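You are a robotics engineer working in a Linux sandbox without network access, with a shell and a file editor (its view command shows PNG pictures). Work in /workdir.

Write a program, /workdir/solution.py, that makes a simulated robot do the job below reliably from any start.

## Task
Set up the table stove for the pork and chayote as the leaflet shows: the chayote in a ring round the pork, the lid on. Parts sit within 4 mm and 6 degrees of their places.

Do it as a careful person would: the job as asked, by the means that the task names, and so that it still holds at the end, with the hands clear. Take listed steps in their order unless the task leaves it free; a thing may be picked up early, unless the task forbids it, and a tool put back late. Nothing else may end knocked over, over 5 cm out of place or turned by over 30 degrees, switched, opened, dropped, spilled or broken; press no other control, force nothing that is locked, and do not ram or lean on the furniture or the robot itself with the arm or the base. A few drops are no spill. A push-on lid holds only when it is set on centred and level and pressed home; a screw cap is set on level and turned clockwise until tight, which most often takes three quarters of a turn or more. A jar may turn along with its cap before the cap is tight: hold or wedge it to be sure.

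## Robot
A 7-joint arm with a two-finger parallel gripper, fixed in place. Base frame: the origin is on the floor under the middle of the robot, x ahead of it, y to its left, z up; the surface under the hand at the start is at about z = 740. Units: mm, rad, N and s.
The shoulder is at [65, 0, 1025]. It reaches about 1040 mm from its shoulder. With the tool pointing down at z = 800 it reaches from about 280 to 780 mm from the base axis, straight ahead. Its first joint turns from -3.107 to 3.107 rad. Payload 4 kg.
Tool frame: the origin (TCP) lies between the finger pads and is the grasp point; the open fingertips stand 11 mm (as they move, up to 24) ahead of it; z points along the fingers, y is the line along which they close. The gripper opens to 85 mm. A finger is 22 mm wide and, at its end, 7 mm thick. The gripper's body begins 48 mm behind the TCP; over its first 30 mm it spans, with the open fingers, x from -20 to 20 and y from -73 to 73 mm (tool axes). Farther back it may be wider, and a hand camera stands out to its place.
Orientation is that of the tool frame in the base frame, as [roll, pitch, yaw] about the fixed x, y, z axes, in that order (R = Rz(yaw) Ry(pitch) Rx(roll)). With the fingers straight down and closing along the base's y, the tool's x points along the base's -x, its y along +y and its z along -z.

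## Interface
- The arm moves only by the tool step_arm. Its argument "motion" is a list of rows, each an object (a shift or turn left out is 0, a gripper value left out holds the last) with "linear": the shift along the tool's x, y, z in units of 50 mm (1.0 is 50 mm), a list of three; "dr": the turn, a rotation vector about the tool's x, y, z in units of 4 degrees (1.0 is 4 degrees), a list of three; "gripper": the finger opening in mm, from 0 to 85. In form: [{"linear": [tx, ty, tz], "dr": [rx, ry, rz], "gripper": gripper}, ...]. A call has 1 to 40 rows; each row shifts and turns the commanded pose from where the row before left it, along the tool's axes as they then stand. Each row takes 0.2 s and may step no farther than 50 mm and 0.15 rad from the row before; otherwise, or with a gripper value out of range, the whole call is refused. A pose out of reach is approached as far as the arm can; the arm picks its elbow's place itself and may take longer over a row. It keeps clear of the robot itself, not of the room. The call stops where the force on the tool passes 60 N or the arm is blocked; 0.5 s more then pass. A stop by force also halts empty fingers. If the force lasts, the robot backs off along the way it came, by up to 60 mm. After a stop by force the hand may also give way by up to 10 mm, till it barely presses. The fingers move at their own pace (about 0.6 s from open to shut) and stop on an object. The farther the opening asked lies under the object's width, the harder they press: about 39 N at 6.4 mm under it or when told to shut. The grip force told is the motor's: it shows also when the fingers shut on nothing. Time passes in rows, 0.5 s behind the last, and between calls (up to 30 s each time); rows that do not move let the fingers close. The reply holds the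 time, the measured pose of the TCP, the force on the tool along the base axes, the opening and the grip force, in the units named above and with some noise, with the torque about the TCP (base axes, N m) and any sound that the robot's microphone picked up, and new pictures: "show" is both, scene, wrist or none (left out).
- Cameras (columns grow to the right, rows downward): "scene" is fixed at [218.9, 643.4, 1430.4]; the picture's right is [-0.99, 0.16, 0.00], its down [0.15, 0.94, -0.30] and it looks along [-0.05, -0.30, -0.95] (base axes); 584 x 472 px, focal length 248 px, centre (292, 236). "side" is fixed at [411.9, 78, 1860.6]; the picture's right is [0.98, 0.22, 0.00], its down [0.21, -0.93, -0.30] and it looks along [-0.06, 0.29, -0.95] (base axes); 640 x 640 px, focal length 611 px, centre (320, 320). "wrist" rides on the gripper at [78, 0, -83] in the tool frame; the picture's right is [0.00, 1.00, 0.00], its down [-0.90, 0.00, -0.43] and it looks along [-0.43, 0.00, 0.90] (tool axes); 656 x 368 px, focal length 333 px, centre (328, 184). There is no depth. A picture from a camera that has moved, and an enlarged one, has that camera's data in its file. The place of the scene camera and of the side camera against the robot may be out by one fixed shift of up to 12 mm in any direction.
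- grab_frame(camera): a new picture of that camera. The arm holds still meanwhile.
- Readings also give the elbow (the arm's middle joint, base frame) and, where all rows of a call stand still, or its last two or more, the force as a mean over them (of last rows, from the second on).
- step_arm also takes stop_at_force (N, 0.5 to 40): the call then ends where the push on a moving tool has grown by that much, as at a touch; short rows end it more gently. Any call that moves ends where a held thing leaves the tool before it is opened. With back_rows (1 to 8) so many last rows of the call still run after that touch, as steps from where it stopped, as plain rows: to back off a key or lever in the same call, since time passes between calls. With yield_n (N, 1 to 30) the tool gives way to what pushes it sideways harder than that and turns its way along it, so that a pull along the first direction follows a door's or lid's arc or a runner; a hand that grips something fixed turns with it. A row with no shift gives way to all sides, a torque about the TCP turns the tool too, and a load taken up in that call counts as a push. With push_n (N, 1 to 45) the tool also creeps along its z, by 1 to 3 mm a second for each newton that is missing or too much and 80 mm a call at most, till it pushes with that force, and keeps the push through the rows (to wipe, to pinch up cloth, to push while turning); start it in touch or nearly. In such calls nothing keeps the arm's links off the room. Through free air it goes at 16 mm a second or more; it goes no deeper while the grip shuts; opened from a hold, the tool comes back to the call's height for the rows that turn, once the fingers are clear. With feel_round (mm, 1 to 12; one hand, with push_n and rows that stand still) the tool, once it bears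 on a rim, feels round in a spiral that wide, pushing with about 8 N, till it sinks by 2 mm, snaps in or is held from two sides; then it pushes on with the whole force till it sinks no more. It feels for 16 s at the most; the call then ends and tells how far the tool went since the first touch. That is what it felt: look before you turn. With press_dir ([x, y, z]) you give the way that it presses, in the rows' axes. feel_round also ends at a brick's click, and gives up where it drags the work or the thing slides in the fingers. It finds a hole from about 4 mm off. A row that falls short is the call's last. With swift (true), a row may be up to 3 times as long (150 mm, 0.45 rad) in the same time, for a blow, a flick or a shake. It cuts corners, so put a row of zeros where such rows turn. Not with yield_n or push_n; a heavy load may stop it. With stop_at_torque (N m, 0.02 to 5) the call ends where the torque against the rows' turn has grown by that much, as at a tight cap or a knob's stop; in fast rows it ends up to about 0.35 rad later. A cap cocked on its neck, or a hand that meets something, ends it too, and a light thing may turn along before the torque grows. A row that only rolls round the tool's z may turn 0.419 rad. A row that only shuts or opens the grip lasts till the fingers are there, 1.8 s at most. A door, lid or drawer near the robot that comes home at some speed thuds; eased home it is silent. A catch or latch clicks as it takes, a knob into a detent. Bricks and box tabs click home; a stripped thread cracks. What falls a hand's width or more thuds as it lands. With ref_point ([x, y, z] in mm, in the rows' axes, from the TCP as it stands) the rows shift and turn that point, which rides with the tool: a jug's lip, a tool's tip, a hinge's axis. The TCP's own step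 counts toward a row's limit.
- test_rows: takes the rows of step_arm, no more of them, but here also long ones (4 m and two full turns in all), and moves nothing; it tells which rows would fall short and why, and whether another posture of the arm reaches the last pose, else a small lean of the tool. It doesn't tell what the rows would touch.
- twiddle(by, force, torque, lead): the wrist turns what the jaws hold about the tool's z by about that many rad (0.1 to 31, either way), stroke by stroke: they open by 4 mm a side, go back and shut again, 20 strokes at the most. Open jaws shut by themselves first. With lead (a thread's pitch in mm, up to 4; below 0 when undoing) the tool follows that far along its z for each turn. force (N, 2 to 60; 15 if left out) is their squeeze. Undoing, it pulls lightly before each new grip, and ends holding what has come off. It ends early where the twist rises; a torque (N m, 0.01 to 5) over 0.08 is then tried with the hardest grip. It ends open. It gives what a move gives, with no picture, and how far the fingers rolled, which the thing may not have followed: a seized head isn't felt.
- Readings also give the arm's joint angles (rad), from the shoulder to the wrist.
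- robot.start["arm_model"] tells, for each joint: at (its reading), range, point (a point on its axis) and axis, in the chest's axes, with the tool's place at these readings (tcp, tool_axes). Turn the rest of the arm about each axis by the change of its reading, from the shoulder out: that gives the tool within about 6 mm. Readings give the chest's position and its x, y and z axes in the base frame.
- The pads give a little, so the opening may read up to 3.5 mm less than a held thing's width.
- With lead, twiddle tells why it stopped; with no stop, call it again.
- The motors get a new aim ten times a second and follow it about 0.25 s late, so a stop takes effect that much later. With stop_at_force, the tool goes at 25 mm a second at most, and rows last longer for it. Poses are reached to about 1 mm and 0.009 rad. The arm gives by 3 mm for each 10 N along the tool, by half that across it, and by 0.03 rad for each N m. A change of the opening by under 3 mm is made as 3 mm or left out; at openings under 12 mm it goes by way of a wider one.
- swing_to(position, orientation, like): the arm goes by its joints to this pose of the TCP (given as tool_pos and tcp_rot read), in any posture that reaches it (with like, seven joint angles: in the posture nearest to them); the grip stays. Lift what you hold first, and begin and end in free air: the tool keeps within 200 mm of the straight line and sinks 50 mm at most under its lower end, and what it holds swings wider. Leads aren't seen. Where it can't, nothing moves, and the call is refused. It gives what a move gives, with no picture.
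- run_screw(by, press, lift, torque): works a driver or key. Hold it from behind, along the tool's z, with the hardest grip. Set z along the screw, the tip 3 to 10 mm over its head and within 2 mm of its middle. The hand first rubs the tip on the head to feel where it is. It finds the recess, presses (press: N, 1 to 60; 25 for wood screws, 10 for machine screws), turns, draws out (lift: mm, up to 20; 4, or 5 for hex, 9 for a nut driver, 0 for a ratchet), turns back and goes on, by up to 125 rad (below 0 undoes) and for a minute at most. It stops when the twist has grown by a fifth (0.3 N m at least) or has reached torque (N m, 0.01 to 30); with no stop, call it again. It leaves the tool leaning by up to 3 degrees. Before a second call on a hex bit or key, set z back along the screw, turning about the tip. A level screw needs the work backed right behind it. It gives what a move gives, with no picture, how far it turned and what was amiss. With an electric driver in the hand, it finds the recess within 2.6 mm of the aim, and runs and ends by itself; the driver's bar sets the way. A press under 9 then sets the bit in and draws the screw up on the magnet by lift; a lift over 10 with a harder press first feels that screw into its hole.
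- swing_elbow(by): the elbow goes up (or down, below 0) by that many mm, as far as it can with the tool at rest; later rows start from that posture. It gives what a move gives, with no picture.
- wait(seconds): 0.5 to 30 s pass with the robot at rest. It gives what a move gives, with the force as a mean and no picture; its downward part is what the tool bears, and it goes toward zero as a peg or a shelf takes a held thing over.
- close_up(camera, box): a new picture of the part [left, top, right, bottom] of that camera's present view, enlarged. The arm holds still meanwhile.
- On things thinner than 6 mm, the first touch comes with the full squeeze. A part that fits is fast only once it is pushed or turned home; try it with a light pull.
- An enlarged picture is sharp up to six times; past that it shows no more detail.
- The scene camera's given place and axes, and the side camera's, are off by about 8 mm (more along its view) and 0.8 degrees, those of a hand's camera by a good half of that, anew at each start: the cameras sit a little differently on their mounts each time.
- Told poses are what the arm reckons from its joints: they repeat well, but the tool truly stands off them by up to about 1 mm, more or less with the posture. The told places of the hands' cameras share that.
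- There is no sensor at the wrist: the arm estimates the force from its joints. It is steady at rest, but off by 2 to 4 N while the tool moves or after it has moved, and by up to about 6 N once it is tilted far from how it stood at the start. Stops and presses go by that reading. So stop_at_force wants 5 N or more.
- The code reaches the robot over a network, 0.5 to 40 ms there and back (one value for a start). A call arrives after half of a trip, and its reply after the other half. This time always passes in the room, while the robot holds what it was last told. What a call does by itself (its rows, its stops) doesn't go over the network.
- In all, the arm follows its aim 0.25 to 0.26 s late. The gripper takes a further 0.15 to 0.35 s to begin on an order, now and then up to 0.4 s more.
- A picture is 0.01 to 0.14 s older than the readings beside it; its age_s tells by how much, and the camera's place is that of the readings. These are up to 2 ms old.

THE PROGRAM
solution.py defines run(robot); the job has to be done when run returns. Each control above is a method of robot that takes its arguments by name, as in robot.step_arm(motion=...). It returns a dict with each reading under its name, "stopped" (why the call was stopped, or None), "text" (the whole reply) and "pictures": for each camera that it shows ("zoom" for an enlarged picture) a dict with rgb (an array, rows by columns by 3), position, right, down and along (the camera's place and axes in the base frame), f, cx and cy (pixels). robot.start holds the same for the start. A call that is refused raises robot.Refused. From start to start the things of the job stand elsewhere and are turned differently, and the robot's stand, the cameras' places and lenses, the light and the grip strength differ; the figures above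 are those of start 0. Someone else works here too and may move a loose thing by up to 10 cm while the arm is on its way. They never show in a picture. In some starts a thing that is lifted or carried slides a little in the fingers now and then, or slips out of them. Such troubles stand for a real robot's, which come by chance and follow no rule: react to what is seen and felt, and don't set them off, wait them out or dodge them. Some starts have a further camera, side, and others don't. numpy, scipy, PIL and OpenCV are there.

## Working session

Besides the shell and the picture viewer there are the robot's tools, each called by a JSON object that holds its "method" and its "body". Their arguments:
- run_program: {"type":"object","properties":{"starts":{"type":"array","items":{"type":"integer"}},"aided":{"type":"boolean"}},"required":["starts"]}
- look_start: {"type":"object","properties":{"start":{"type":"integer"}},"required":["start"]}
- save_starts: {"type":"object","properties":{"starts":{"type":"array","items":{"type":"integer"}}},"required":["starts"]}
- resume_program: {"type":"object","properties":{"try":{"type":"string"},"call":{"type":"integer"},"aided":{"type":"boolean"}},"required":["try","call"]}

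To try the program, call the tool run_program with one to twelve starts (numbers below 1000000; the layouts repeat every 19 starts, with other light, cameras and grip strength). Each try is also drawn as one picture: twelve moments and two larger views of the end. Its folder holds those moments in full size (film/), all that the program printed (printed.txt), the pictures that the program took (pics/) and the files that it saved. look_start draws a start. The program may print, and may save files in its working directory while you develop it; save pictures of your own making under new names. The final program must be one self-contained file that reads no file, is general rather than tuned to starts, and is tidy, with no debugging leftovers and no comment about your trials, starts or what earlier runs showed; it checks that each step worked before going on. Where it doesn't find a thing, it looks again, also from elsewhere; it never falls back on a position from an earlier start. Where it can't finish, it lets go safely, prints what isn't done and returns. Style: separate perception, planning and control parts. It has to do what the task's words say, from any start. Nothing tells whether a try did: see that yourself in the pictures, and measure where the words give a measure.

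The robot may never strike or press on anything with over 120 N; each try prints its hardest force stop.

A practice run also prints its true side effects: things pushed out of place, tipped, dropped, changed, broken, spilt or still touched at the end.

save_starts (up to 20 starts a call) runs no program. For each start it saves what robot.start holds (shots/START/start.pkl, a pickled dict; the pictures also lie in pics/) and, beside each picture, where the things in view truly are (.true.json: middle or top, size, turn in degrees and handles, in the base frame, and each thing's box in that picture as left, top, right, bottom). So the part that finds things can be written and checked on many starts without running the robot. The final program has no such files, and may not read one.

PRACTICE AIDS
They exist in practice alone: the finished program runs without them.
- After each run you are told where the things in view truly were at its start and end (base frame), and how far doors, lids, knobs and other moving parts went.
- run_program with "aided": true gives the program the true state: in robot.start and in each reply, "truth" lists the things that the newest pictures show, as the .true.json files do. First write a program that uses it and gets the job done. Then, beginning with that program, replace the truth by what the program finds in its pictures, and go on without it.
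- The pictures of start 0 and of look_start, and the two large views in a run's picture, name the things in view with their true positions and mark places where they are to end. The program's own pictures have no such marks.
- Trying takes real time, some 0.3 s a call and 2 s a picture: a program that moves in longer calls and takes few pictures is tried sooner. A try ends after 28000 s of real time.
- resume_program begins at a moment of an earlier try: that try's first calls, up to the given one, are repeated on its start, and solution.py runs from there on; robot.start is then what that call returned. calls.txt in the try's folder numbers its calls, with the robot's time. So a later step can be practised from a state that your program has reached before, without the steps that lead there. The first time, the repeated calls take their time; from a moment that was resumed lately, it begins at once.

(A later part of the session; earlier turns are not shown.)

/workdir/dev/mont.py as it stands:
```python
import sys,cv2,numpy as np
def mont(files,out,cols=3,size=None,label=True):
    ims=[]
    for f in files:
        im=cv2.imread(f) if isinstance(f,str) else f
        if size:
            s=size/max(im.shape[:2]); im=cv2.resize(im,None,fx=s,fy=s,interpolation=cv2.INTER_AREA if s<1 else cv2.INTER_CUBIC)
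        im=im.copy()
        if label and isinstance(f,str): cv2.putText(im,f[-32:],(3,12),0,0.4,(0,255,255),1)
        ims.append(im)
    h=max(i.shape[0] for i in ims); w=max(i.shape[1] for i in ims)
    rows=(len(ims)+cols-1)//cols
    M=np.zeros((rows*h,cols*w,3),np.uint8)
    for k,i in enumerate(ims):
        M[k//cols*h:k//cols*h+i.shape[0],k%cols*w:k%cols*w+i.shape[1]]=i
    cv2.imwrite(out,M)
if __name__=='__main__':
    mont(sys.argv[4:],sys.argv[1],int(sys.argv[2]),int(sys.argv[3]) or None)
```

```bash
cd /workdir; cat > dev/lib.py <<'E'
import numpy as np,cv2,pickle,sys
from scipy.spatial.transform import Rotation as Rot
from scipy.optimize import least_squares
from mont import mont
np.set_printoptions(suppress=True,precision=2,linewidth=170)
class V:
    def __init__(s,e,k,d=np.zeros(6)):
        p=e['pictures'][k]; s.e=e; s.tag=e['tag']; s.kind=k; s.enc=p['rgb']
        s.R0=np.array([p['right'],p['down'],p['along']]).T; s.C0=np.array(p['position'],float)
        s.f=p['f']; s.c=np.array([p['cx'],p['cy']])-0.5; s.set(d)
    def set(s,d):
        s.R=s.R0@Rot.from_rotvec(d[3:6]).as_matrix(); s.C=s.C0+s.R0@d[:3]
    @property
    def rgb(s): return cv2.imdecode(s.enc,1)
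    @property
    def bgr(s): return s.rgb[...,::-1].copy()
    def proj(s,X):
        x=(np.asarray(X,float)-s.C)@s.R; return x[...,:2]/x[...,2:]*s.f+s.c
    def ray(s,u):
        u=(np.asarray(u,float)-s.c)/s.f; r=np.concatenate([u,np.ones(u.shape[:-1]+(1,))],-1)@s.R.T
        return r/np.linalg.norm(r,axis=-1,keepdims=True)
def load(run,d=np.zeros(6)):
    L=pickle.load(open(f'/workdir/runs/{run}/log.pkl','rb'))
    return [V(e,k,d) for e in L for k in e['pictures'] if k in('wrist','zoom')]
def Rz(d): return Rot.from_euler('z',d,degrees=True).as_matrix()
def handeye(W,extra=False):
    sift=cv2.SIFT_create(1500,contrastThreshold=0.02); F=[]
    m=np.full((368,656),255,np.uint8); m[235:,:235]=0; m[235:,425:]=0
    for v in W:
        k,de=sift.detectAndCompute(cv2.cvtColor(v.rgb,cv2.COLOR_RGB2GRAY),m); F.append((np.array([x.pt for x in k])-0.25,de))
    M=[]; bf=cv2.BFMatcher()
    for i in range(len(W)):
        for j in range(i+1,min(len(W),i+14)):
            if np.linalg.norm(W[i].C-W[j].C)<30: continue
            g=[(a.queryIdx,a.trainIdx) for a,b in bf.knnMatch(F[i][1],F[j][1],k=2) if a.distance<0.7*b.distance]
            if g: g=np.array(g); M.append([i,j,F[i][0][g[:,0]],F[j][0][g[:,1]]])
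    def res(d,split=False):
        for v in W:
            v.set(d)
            if extra: v.f=333.1+d[6]
        out=[]
        for i,j,a,b in M:
            if extra:
                a=a+(a-W[i].c)*d[7]*((a-W[i].c)**2).sum(1,keepdims=True)/333**2
                b=b+(b-W[i].c)*d[7]*((b-W[i].c)**2).sum(1,keepdims=True)/333**2
            ra,rb=W[i].ray(a),W[j].ray(b); t=W[j].C-W[i].C
            na,nb=np.cross(t,ra),np.cross(t,rb)
            out.append(333*(na*rb).sum(1)/np.sqrt((na**2).sum(1)+(nb**2).sum(1)))
        return out if split else np.concatenate(out)
    d=np.zeros(8 if extra else 6)
    for th in (12,3,1):
        for mm,r in zip(M,res(d,True)): k=abs(r)<th; mm[2]=mm[2][k]; mm[3]=mm[3][k]
        r=least_squares(res,d,loss='cauchy',f_scale=th/4,x_scale='jac'); d=r.x
        print(len(r.fun),np.median(abs(r.fun)).round(3),d[:3],np.degrees(d[3:6]),d[6:].tolist())
    return d
E
cd dev; python3 - <<'E'
from lib import *
W=[v for v in load('006_start1') if v.kind=='wrist']
print(len(W))
for v in W[:8]:
    print(v.e['R'].T@(v.C0-v.e['p']),np.degrees(Rot.from_matrix(v.e['R'].T@v.R0).as_rotvec()))
d=handeye(W); print(d.tolist())
d=handeye(W[:30]);d=handeye(W[30:60]);d=handeye(W[60:])
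d=handeye(W,True)
for s in range(19):
    e=pickle.load(open(f'../shots/{s}/start.pkl','rb')); p=e['pictures']['wrist']; R=Rot.from_euler('xyz',e['tcp_rot']).as_matrix()
    print(s,R.T@(p['position']-e['tool_pos']),np.degrees(Rot.from_matrix(R.T@np.array([p['right'],p['down'],p['along']]).T).as_rotvec()),e['finger_gap'])
mont([f'../shots/{s}/pics/000_wrist.png' for s in range(12)],'/tmp/a.png',3)
E
```

```text
92
[ 76.5  -1.  -82.6] [-20.   -20.11  88.26]
[ 76.43  -0.86 -82.6 ] [-20.02 -20.04  88.37]
[ 76.72  -1.15 -82.41] [-20.1  -20.01  88.3 ]
[ 76.25  -0.6  -82.2 ] [-20.16 -20.01  88.4 ]
[ 75.84  -0.03 -82.57] [-20.1  -20.02  88.33]
[ 76.11   0.32 -83.05] [-20.1  -19.94  88.35]
[ 76.79   1.05 -82.66] [-19.98 -19.85  88.36]
[ 77.87   0.61 -82.67] [-19.77 -19.96  88.33]
9424 0.338 [-3.66 -1.56 -5.96] [ 0.32  0.09 -0.14] []
7587 0.226 [-3.72 -1.66 -5.98] [ 0.31  0.09 -0.14] []
6412 0.175 [-3.69 -1.61 -6.02] [ 0.32  0.08 -0.14] []
[-3.688215652903901, -1.608771501223313, -6.019340662777538, 0.005613197081486029, 0.0014172328715170615, -0.002457181362162395]
3520 0.298 [-3.   -1.6  -5.59] [ 0.31 -0.   -0.14] []
2862 0.193 [-3.53 -1.75 -5.6 ] [ 0.31  0.06 -0.11] []
2500 0.158 [-3.53 -1.7  -5.6 ] [ 0.32  0.06 -0.11] []
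3691 0.265 [-4.13 -1.31 -5.99] [ 0.38  0.18 -0.16] []
3104 0.198 [-3.8  -1.47 -6.04] [ 0.34  0.1  -0.14] []
2657 0.16 [-3.83 -1.47 -6.08] [ 0.34  0.11 -0.13] []
1074 0.997 [-4.26 -0.53 -5.71] [ 0.53  0.19 -0.06] []
744 0.508 [-4.04 -1.32 -5.75] [ 0.41  0.13 -0.12] []
531 0.297 [-3.85 -1.45 -5.85] [ 0.37  0.11 -0.15] []
9424 0.35 [-3.69 -1.33 -7.81] [ 0.36  0.09 -0.14] [1.52867977312775, -0.005835210454688165]
7589 0.222 [-3.72 -1.64 -6.56] [ 0.32  0.09 -0.13] [0.5025048806363782, -0.0016229232974078567]
6419 0.175 [-3.69 -1.58 -6.39] [ 0.33  0.08 -0.14] [0.2717193199010752, -0.0016665207784186192]
0 [ 76.7   -1.67 -81.8 ] [-19.97 -19.93  88.42] 85.1
1 [ 76.5  -1.  -82.6] [-20.   -20.11  88.26] 85.2
2 [ 75.8   -1.15 -82.5 ] [-20.04 -19.87  88.21] 85.3
3 [ 78.06   1.18 -82.14] [-20.03 -20.04  88.37] 85.2
4 [ 78.3    0.49 -82.7 ] [-19.92 -19.92  88.38] 85.1
5 [ 76.28  -1.4  -82.58] [-20.06 -19.94  88.37] 85.3
6 [ 76.    1.  -82.4] [-20.01 -20.09  88.32] 85.3
7 [ 75.33   0.67 -82.25] [-19.96 -19.95  88.41] 85.2
8 [ 75.5    0.31 -82.6 ] [-20.06 -19.92  88.35] 85.3
9 [ 76.7    0.91 -82.7 ] [-19.94 -20.09  88.44] 85.3
10 [ 77.5    1.22 -82.4 ] [-19.92 -19.94  88.24] 85.2
11 [ 76.7   -0.92 -82.6 ] [-20.01 -20.02  88.52] 85.1
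12 [ 76.3  -1.1 -82.5] [-20.01 -20.13  88.36] 85.2
13 [ 75.94  -0.72 -82.25] [-19.95 -19.9   88.44] 85.3
14 [ 76.02   0.51 -82.68] [-20.17 -20.05  88.38] 85.1
15 [ 78.6    0.73 -81.6 ] [-19.99 -20.01  88.45] 85.3
16 [ 77.57  -0.4  -82.64] [-20.09 -19.98  88.25] 85.3
17 [ 78.03   0.95 -82.36] [-19.99 -20.07  88.4 ] 85.1
18 [ 77.3    1.25 -82.4 ] [-19.9  -19.98  88.45] 85.2
```

View /tmp/a.png

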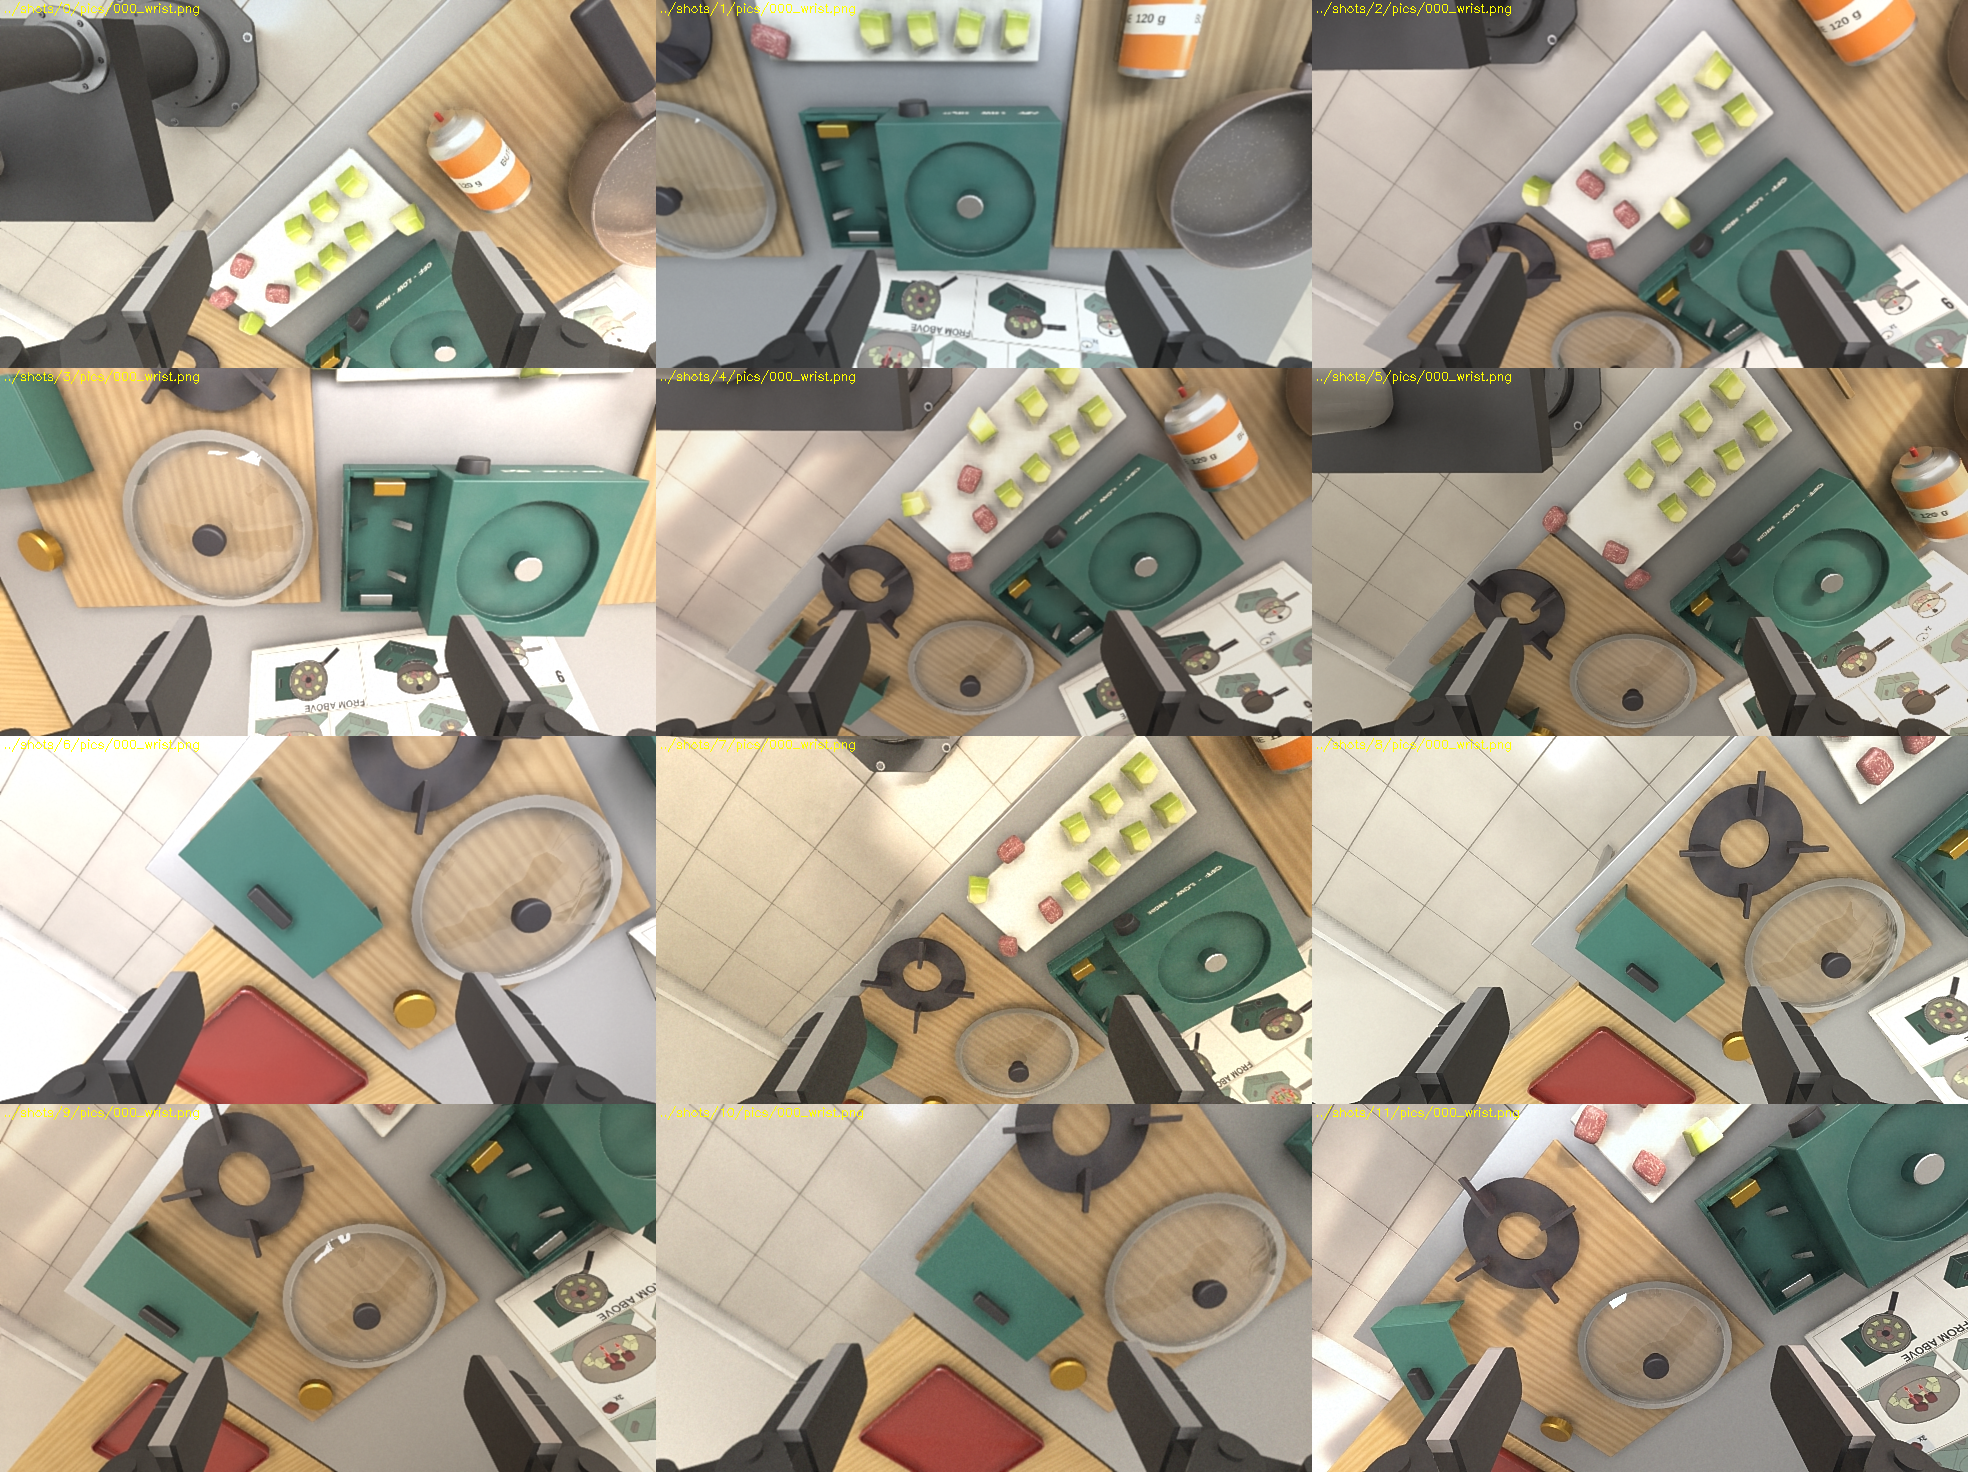

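```bash
cd /workdir/dev; python3 - <<'E'
from lib import *
W=[v for v in load('006_start1') if v.kind=='wrist']
A=np.concatenate([np.c_[v.e['R'],np.eye(3)] for v in W]); b=np.concatenate([v.C0-v.e['p'] for v in W])
x=np.linalg.lstsq(A,b,rcond=None)[0]; print(x,(A@x-b).std())
Rm=Rot.from_matrix([v.e['R'].T@v.R0 for v in W]).mean().as_matrix(); print(Rm.round(5).tolist())
for v in W[::3]:
    print(v.e['p'],v.C0-v.e['p']-v.e['R']@x[:3],np.degrees(Rot.from_matrix(v.R0@Rm.T@v.e['R'].T).as_rotvec()),np.round(v.e['joint angles'],1),np.round(v.e['chest position'],1))
for v in W:
    v.R0=v.e['R']@Rm; v.C0=v.e['p']+v.e['R']@x[:3]
handeye(W)
E
```

```text
[ 76.89   0.03 -82.92   0.26  -1.    -0.36] 0.16507744362013074
[[0.00073, -0.90263, -0.43042], [1.0, 0.00057, 0.0005], [-0.0002, -0.43042, 0.90263]]
[ 454.4  297.6 1056.5] [ 0.39 -1.03 -0.32] [-0.1  -0.08  0.04] [ 0.6  0.5 -0.1  1.2  0.   1.4  2.5] [   0.2    0.  1024.6]
[ 453.8  357.1 1005.2] [-0.   -1.1  -0.38] [-0.03 -0.15 -0.02] [1.1 0.7 0.3 1.2 0.2 1.5 1.3] [   0.2    0.  1024.6]
[ 574.2  245.1 1013.1] [ 0.34 -0.96 -0.27] [-0.01 -0.12  0.01] [ 0.7  0.7  0.6  1.  -0.4  1.5  0.2] [   0.2    0.  1024.6]
[ 455.   102.1 1004.8] [ 0.2  -1.01 -0.29] [-0.01 -0.03 -0.03] [ 1.   0.2  1.2  2.  -0.7  1.  -1.6] [   0.2    0.  1024.6]
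[338.4 456.9 965.3] [ 0.16 -1.   -0.37] [-0.04 -0.07 -0.04] [ 0.9  0.6 -0.2  1.3  0.1  1.3  2.7] [   0.2    0.  1024.6]
[340.6 479.  965.6] [ 0.12 -1.03 -0.59] [-0.09 -0.05  0.04] [ 1.2  0.6  0.3  1.2 -0.2  1.3  1.5] [   0.2    0.  1024.6]
[368.4 461.6 965.4] [ 0.27 -0.94 -0.05] [ 0.03 -0.16 -0.06] [ 1.4  0.8  0.9  1.2 -0.6  1.4 -1. ] [   0.2    0.  1024.6]
[350.  224.8 936.2] [ 0.22 -1.13 -0.38] [-0.   -0.04  0.06] [ 1.4  0.3  1.3  2.3 -0.9  0.8 -1.3] [   0.2    0.  1024.6]
[450.3 404.1 935.8] [ 0.28 -0.89 -0.19] [ 0.02 -0.13 -0.01] [ 0.9  1.1  0.4  0.4 -0.3  2.   0.1] [   0.2    0.  1024.6]
[370.4 336.7 926.8] [-0.01 -0.77 -0.41] [-0.06 -0.06  0.01] [ 1.   0.5  0.2  1.7 -0.1  1.   1.5] [   0.2    0.  1024.6]
[367.2 323.1 926.6] [ 0.61 -0.93 -0.3 ] [-0.01 -0.01  0.02] [ 0.7  0.5 -0.1  1.7  0.1  1.   2.7] [   0.2    0.  1024.6]
[307.6 262.9 935.5] [ 0.1  -1.03 -0.06] [ 0.05 -0.11  0.02] [ 1.   0.4 -0.1  1.9  0.5  1.2  0.8] [   0.2    0.  1024.6]
[385.6 185.3 927.6] [ 0.03 -0.74 -0.52] [-0.09 -0.16 -0.  ] [ 0.6  0.3  0.1  1.9 -0.   0.9  0.1] [   0.2    0.  1024.6]
[411.8  80.6 936. ] [ 0.46 -0.92 -0.3 ] [-0.05 -0.09  0.01] [ 0.3  0.4  0.6  1.9 -0.6  1.2 -0.7] [   0.2    0.  1024.6]
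[311.3  69.4 921.9] [-0.06 -1.17 -0.27] [-0.02 -0.07 -0.06] [ 0.7  0.1  0.5  2.3 -0.   0.8 -1.3] [   0.2    0.  1024.6]
[296.1  27.7 914.2] [ 0.53 -0.97 -0.29] [-0.06 -0.01  0.07] [-0.3  0.1  0.1  2.4 -0.5  0.8  2.1] [   0.2    0.  1024.6]
[296.5  77.8 921.5] [ 0.29 -1.06 -0.2 ] [-0.09 -0.09 -0.04] [-0.7  0.2 -1.2  2.2  0.2  0.8  2.5] [   0.2    0.  1024.6]
[308.9 142.  921.4] [ 0.29 -1.1  -0.47] [-0.04 -0.07 -0.02] [-0.   0.2 -0.6  2.2  0.1  0.8  1.2] [   0.2    0.  1024.6]
[406.3 181.2 931.1] [ 0.21 -1.01 -0.37] [-0.01 -0.11 -0.03] [ 0.5  0.6  0.   1.4 -0.   1.5  0. ] [   0.2    0.  1024.6]
[ 321.6 -163.8  941.7] [ 0.37 -0.99 -0.28] [-0.06 -0.11 -0.01] [-0.3  0.4  0.8  2.  -0.6  1.3 -0.5] [   0.2    0.  1024.6]
[371.6 -67.3 934.2] [-0.09 -1.2  -0.31] [-0.03 -0.16 -0.01] [ 0.1  0.2  0.4  2.1 -0.1  0.9  0.1] [   0.2    0.  1024.6]
[364.8  41.6 943.5] [ 0.75 -0.85 -0.39] [-0.01 -0.08 -0.05] [ 0.2  0.3 -0.3  2.   0.5  1.2  0.7] [   0.2    0.  1024.6]
[449.2 -10.3 970.8] [ 0.16 -0.87 -0.19] [-0.06 -0.08  0.04] [-0.2  0.2 -0.5  2.1  0.7  0.8  1.7] [   0.2    0.  1024.6]
[ 514.1 -139.1  965.6] [ 0.31 -1.14 -0.37] [ 0.03 -0.05 -0.01] [-0.9  0.5 -0.5  1.7 -0.2  0.9  1.4] [   0.2    0.  1024.6]
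[ 499.6 -225.   970.4] [ 0.12 -0.98 -0.29] [-0.02 -0.12 -0.08] [-0.6  0.6  0.3  1.4 -0.6  1.4 -1. ] [   0.2    0.  1024.6]
[ 543.4 -374.   930.2] [ 0.59 -0.82 -0.77] [-0.04 -0.05  0.08] [-0.8  0.9  0.3  1.  -0.6  1.5 -1.2] [   0.2    0.  1024.6]
[ 565.4 -316.9  913. ] [ 0.38 -0.77 -0.5 ] [-0.08 -0.15 -0.01] [-0.9  0.8 -0.4  1.3 -0.1  1.   1.3] [   0.2    0.  1024.6]
[ 551.1 -198.9  930.1] [ 0.27 -1.05 -0.19] [-0.06 -0.06  0.01] [-0.4  0.5 -0.3  1.8  0.7  0.7  1.8] [   0.2    0.  1024.6]
[ 376.3 -186.2  976.1] [ 0.02 -0.81 -0.38] [-0.08 -0.09 -0.02] [-0.7  0.1 -0.5  2.1  0.6  0.8  1.7] [   0.2    0.  1024.6]
[ 368.8 -324.   967.2] [ 0.07 -0.79 -0.11] [-0.05 -0.09  0.02] [-1.4  0.4 -0.4  1.8 -0.3  0.9  1.5] [   0.2    0.  1024.6]
[ 319.6 -387.   975. ] [ 0.06 -1.02 -0.28] [-0.1  -0.09 -0.04] [-1.1  0.5  0.3  1.5 -0.5  1.4 -1. ] [   0.2    0.  1024.6]
9419 0.397 [-3.74 -1.77 -6.03] [ 0.29  0.09 -0.12] []
7567 0.273 [-3.78 -1.88 -6.09] [ 0.28  0.09 -0.11] []
6386 0.216 [-3.7  -1.87 -6.13] [ 0.28  0.08 -0.12] []
```

```bash
cd /workdir/dev; cat >> lib.py <<'E'
D6=np.array([-3.688215652903901, -1.608771501223313, -6.019340662777538, 0.005613197081486029, 0.0014172328715170615, -0.002457181362162395])
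E
python3 - <<'E'
from lib import *
A=load('006_start1',D6)
def crops(tags,cs):
  ims=[]
  for i,v in enumerate(A):
    if v.kind=='zoom' and v.tag in tags:
        u=v.proj(cs[tags.index(v.tag)]); im=cv2.getRectSubPix(v.bgr,(330,330),tuple(u))
        d=v.C-cs[tags.index(v.tag)]
        cv2.putText(im,f'{i} az{np.degrees(np.arctan2(d[1],d[0])):.0f} el{np.degrees(np.arctan2(d[2],np.hypot(*d[:2]))):.0f}',(3,15),0,0.5,(255,0,0),1); ims.append(im)
  return ims
mont(crops(['chayote0','chayote6'],np.array([[376,328,764],[376,181,764.]])),'/tmp/a.png',6)
mont(crops(['pork0','pork1'],np.array([[307,78,759],[312,132,759.]])),'/tmp/b.png',6)
E
```

```text
(no output)
```

View /tmp/a.png

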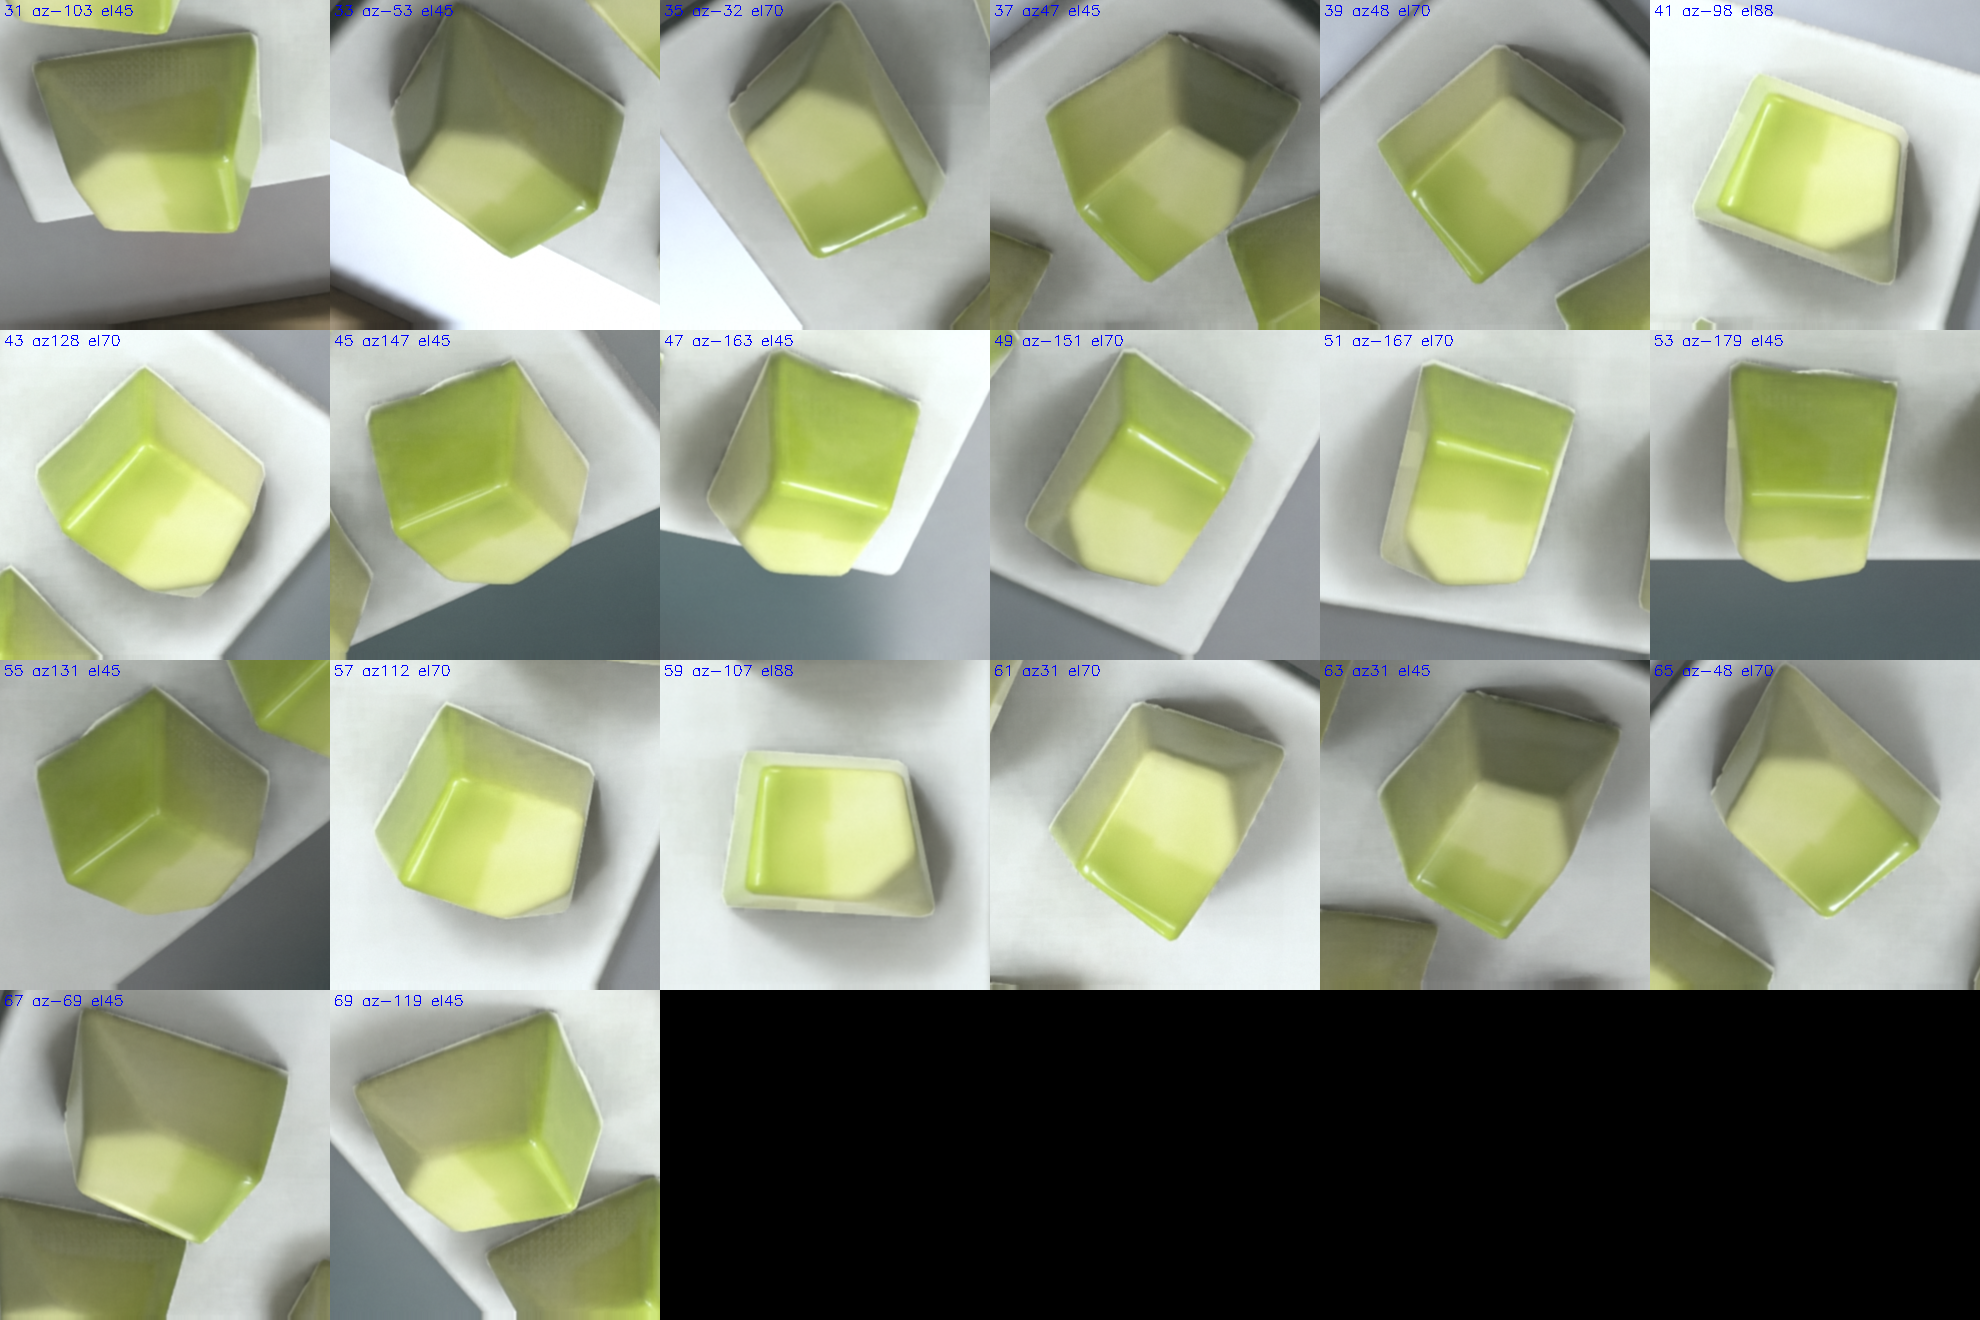

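View /tmp/b.png

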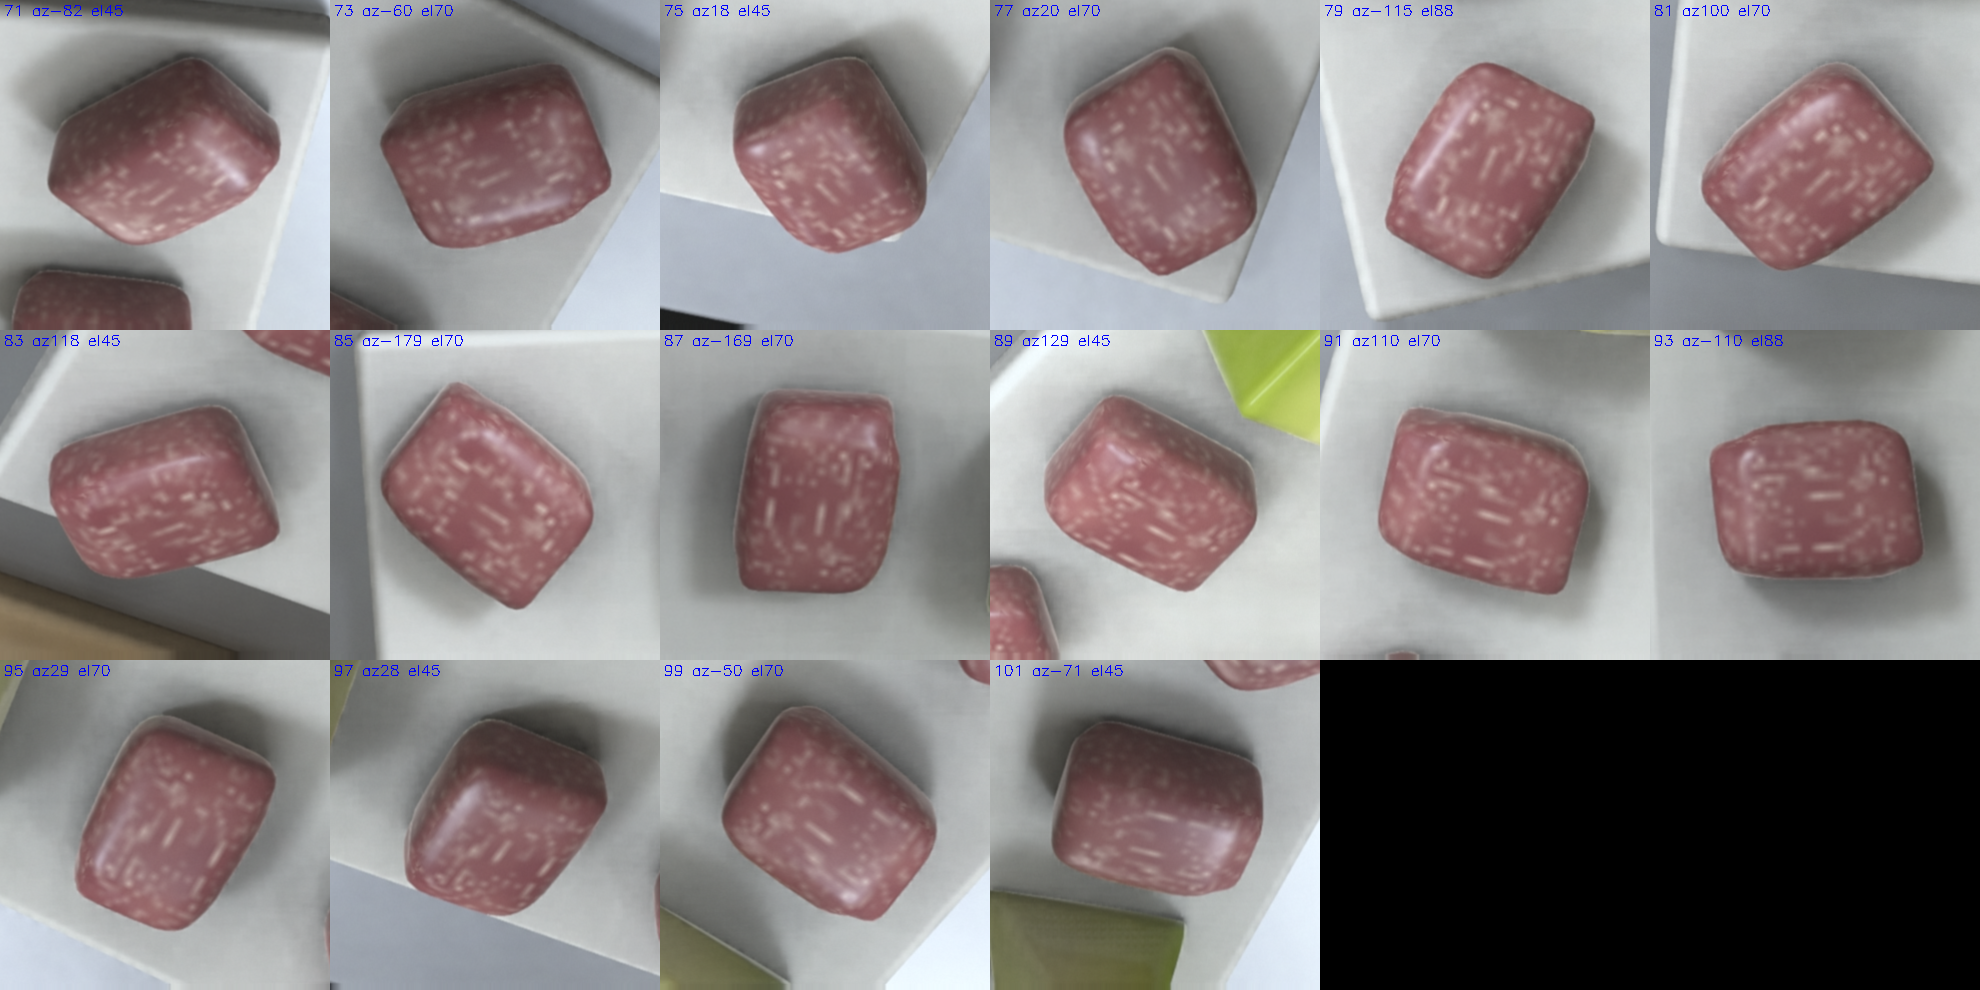

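```bash
cd /workdir/dev; python3 - <<'E'
from lib import *
A=load('006_start1',D6)
def L(tag,kind): return [i for i,v in enumerate(A) if v.tag==tag and v.kind==kind]
for t in dict.fromkeys(v.tag for v in A): print(t,L(t,'wrist'),L(t,'zoom'))
def M(idx,out):
    ims=[]
    for i in idx:
        im=A[i].bgr[::-1,::-1].copy(); cv2.putText(im,str(i),(3,15),0,0.6,(255,0,0),2); ims.append(im)
    mont(ims,out,3)
M(L('cover0','zoom')[1:3]+L('cover0','zoom')[-2:]+[L('support0','zoom')[k] for k in (0,1,6)]+[L('lid0','wrist')[k] for k in (1,2)]+[L('burner0','zoom')[k] for k in (0,)]+L('deep pan0','wrist')[1:3],'/tmp/a.png')
E
```

```text
start [0] []
table stove0 [1, 2, 3, 4, 5, 6, 7, 8, 9] []
deep pan0 [10, 11] []
gas0 [12, 14, 16, 18, 20, 22, 24, 26, 28] [13, 15, 17, 19, 21, 23, 25, 27, 29]
chayote0 [30, 32, 34, 36, 38, 40, 42, 44, 46, 48] [31, 33, 35, 37, 39, 41, 43, 45, 47, 49]
chayote6 [50, 52, 54, 56, 58, 60, 62, 64, 66, 68] [51, 53, 55, 57, 59, 61, 63, 65, 67, 69]
pork0 [70, 72, 74, 76, 78, 80, 82, 84] [71, 73, 75, 77, 79, 81, 83, 85]
pork1 [86, 88, 90, 92, 94, 96, 98, 100] [87, 89, 91, 93, 95, 97, 99, 101]
support0 [102, 104, 106, 108, 110, 112, 114, 116] [103, 105, 107, 109, 111, 113, 115, 117]
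lid0 [118, 119, 120, 121, 122, 123, 124, 125, 126] []
burner0 [127, 129, 131, 133, 135, 137, 139, 141, 143] [128, 130, 132, 134, 136, 138, 140, 142, 144]
cover0 [145, 147, 149, 151, 153, 155, 157, 159, 161] [146, 148, 150, 152, 154, 156, 158, 160, 162]
```

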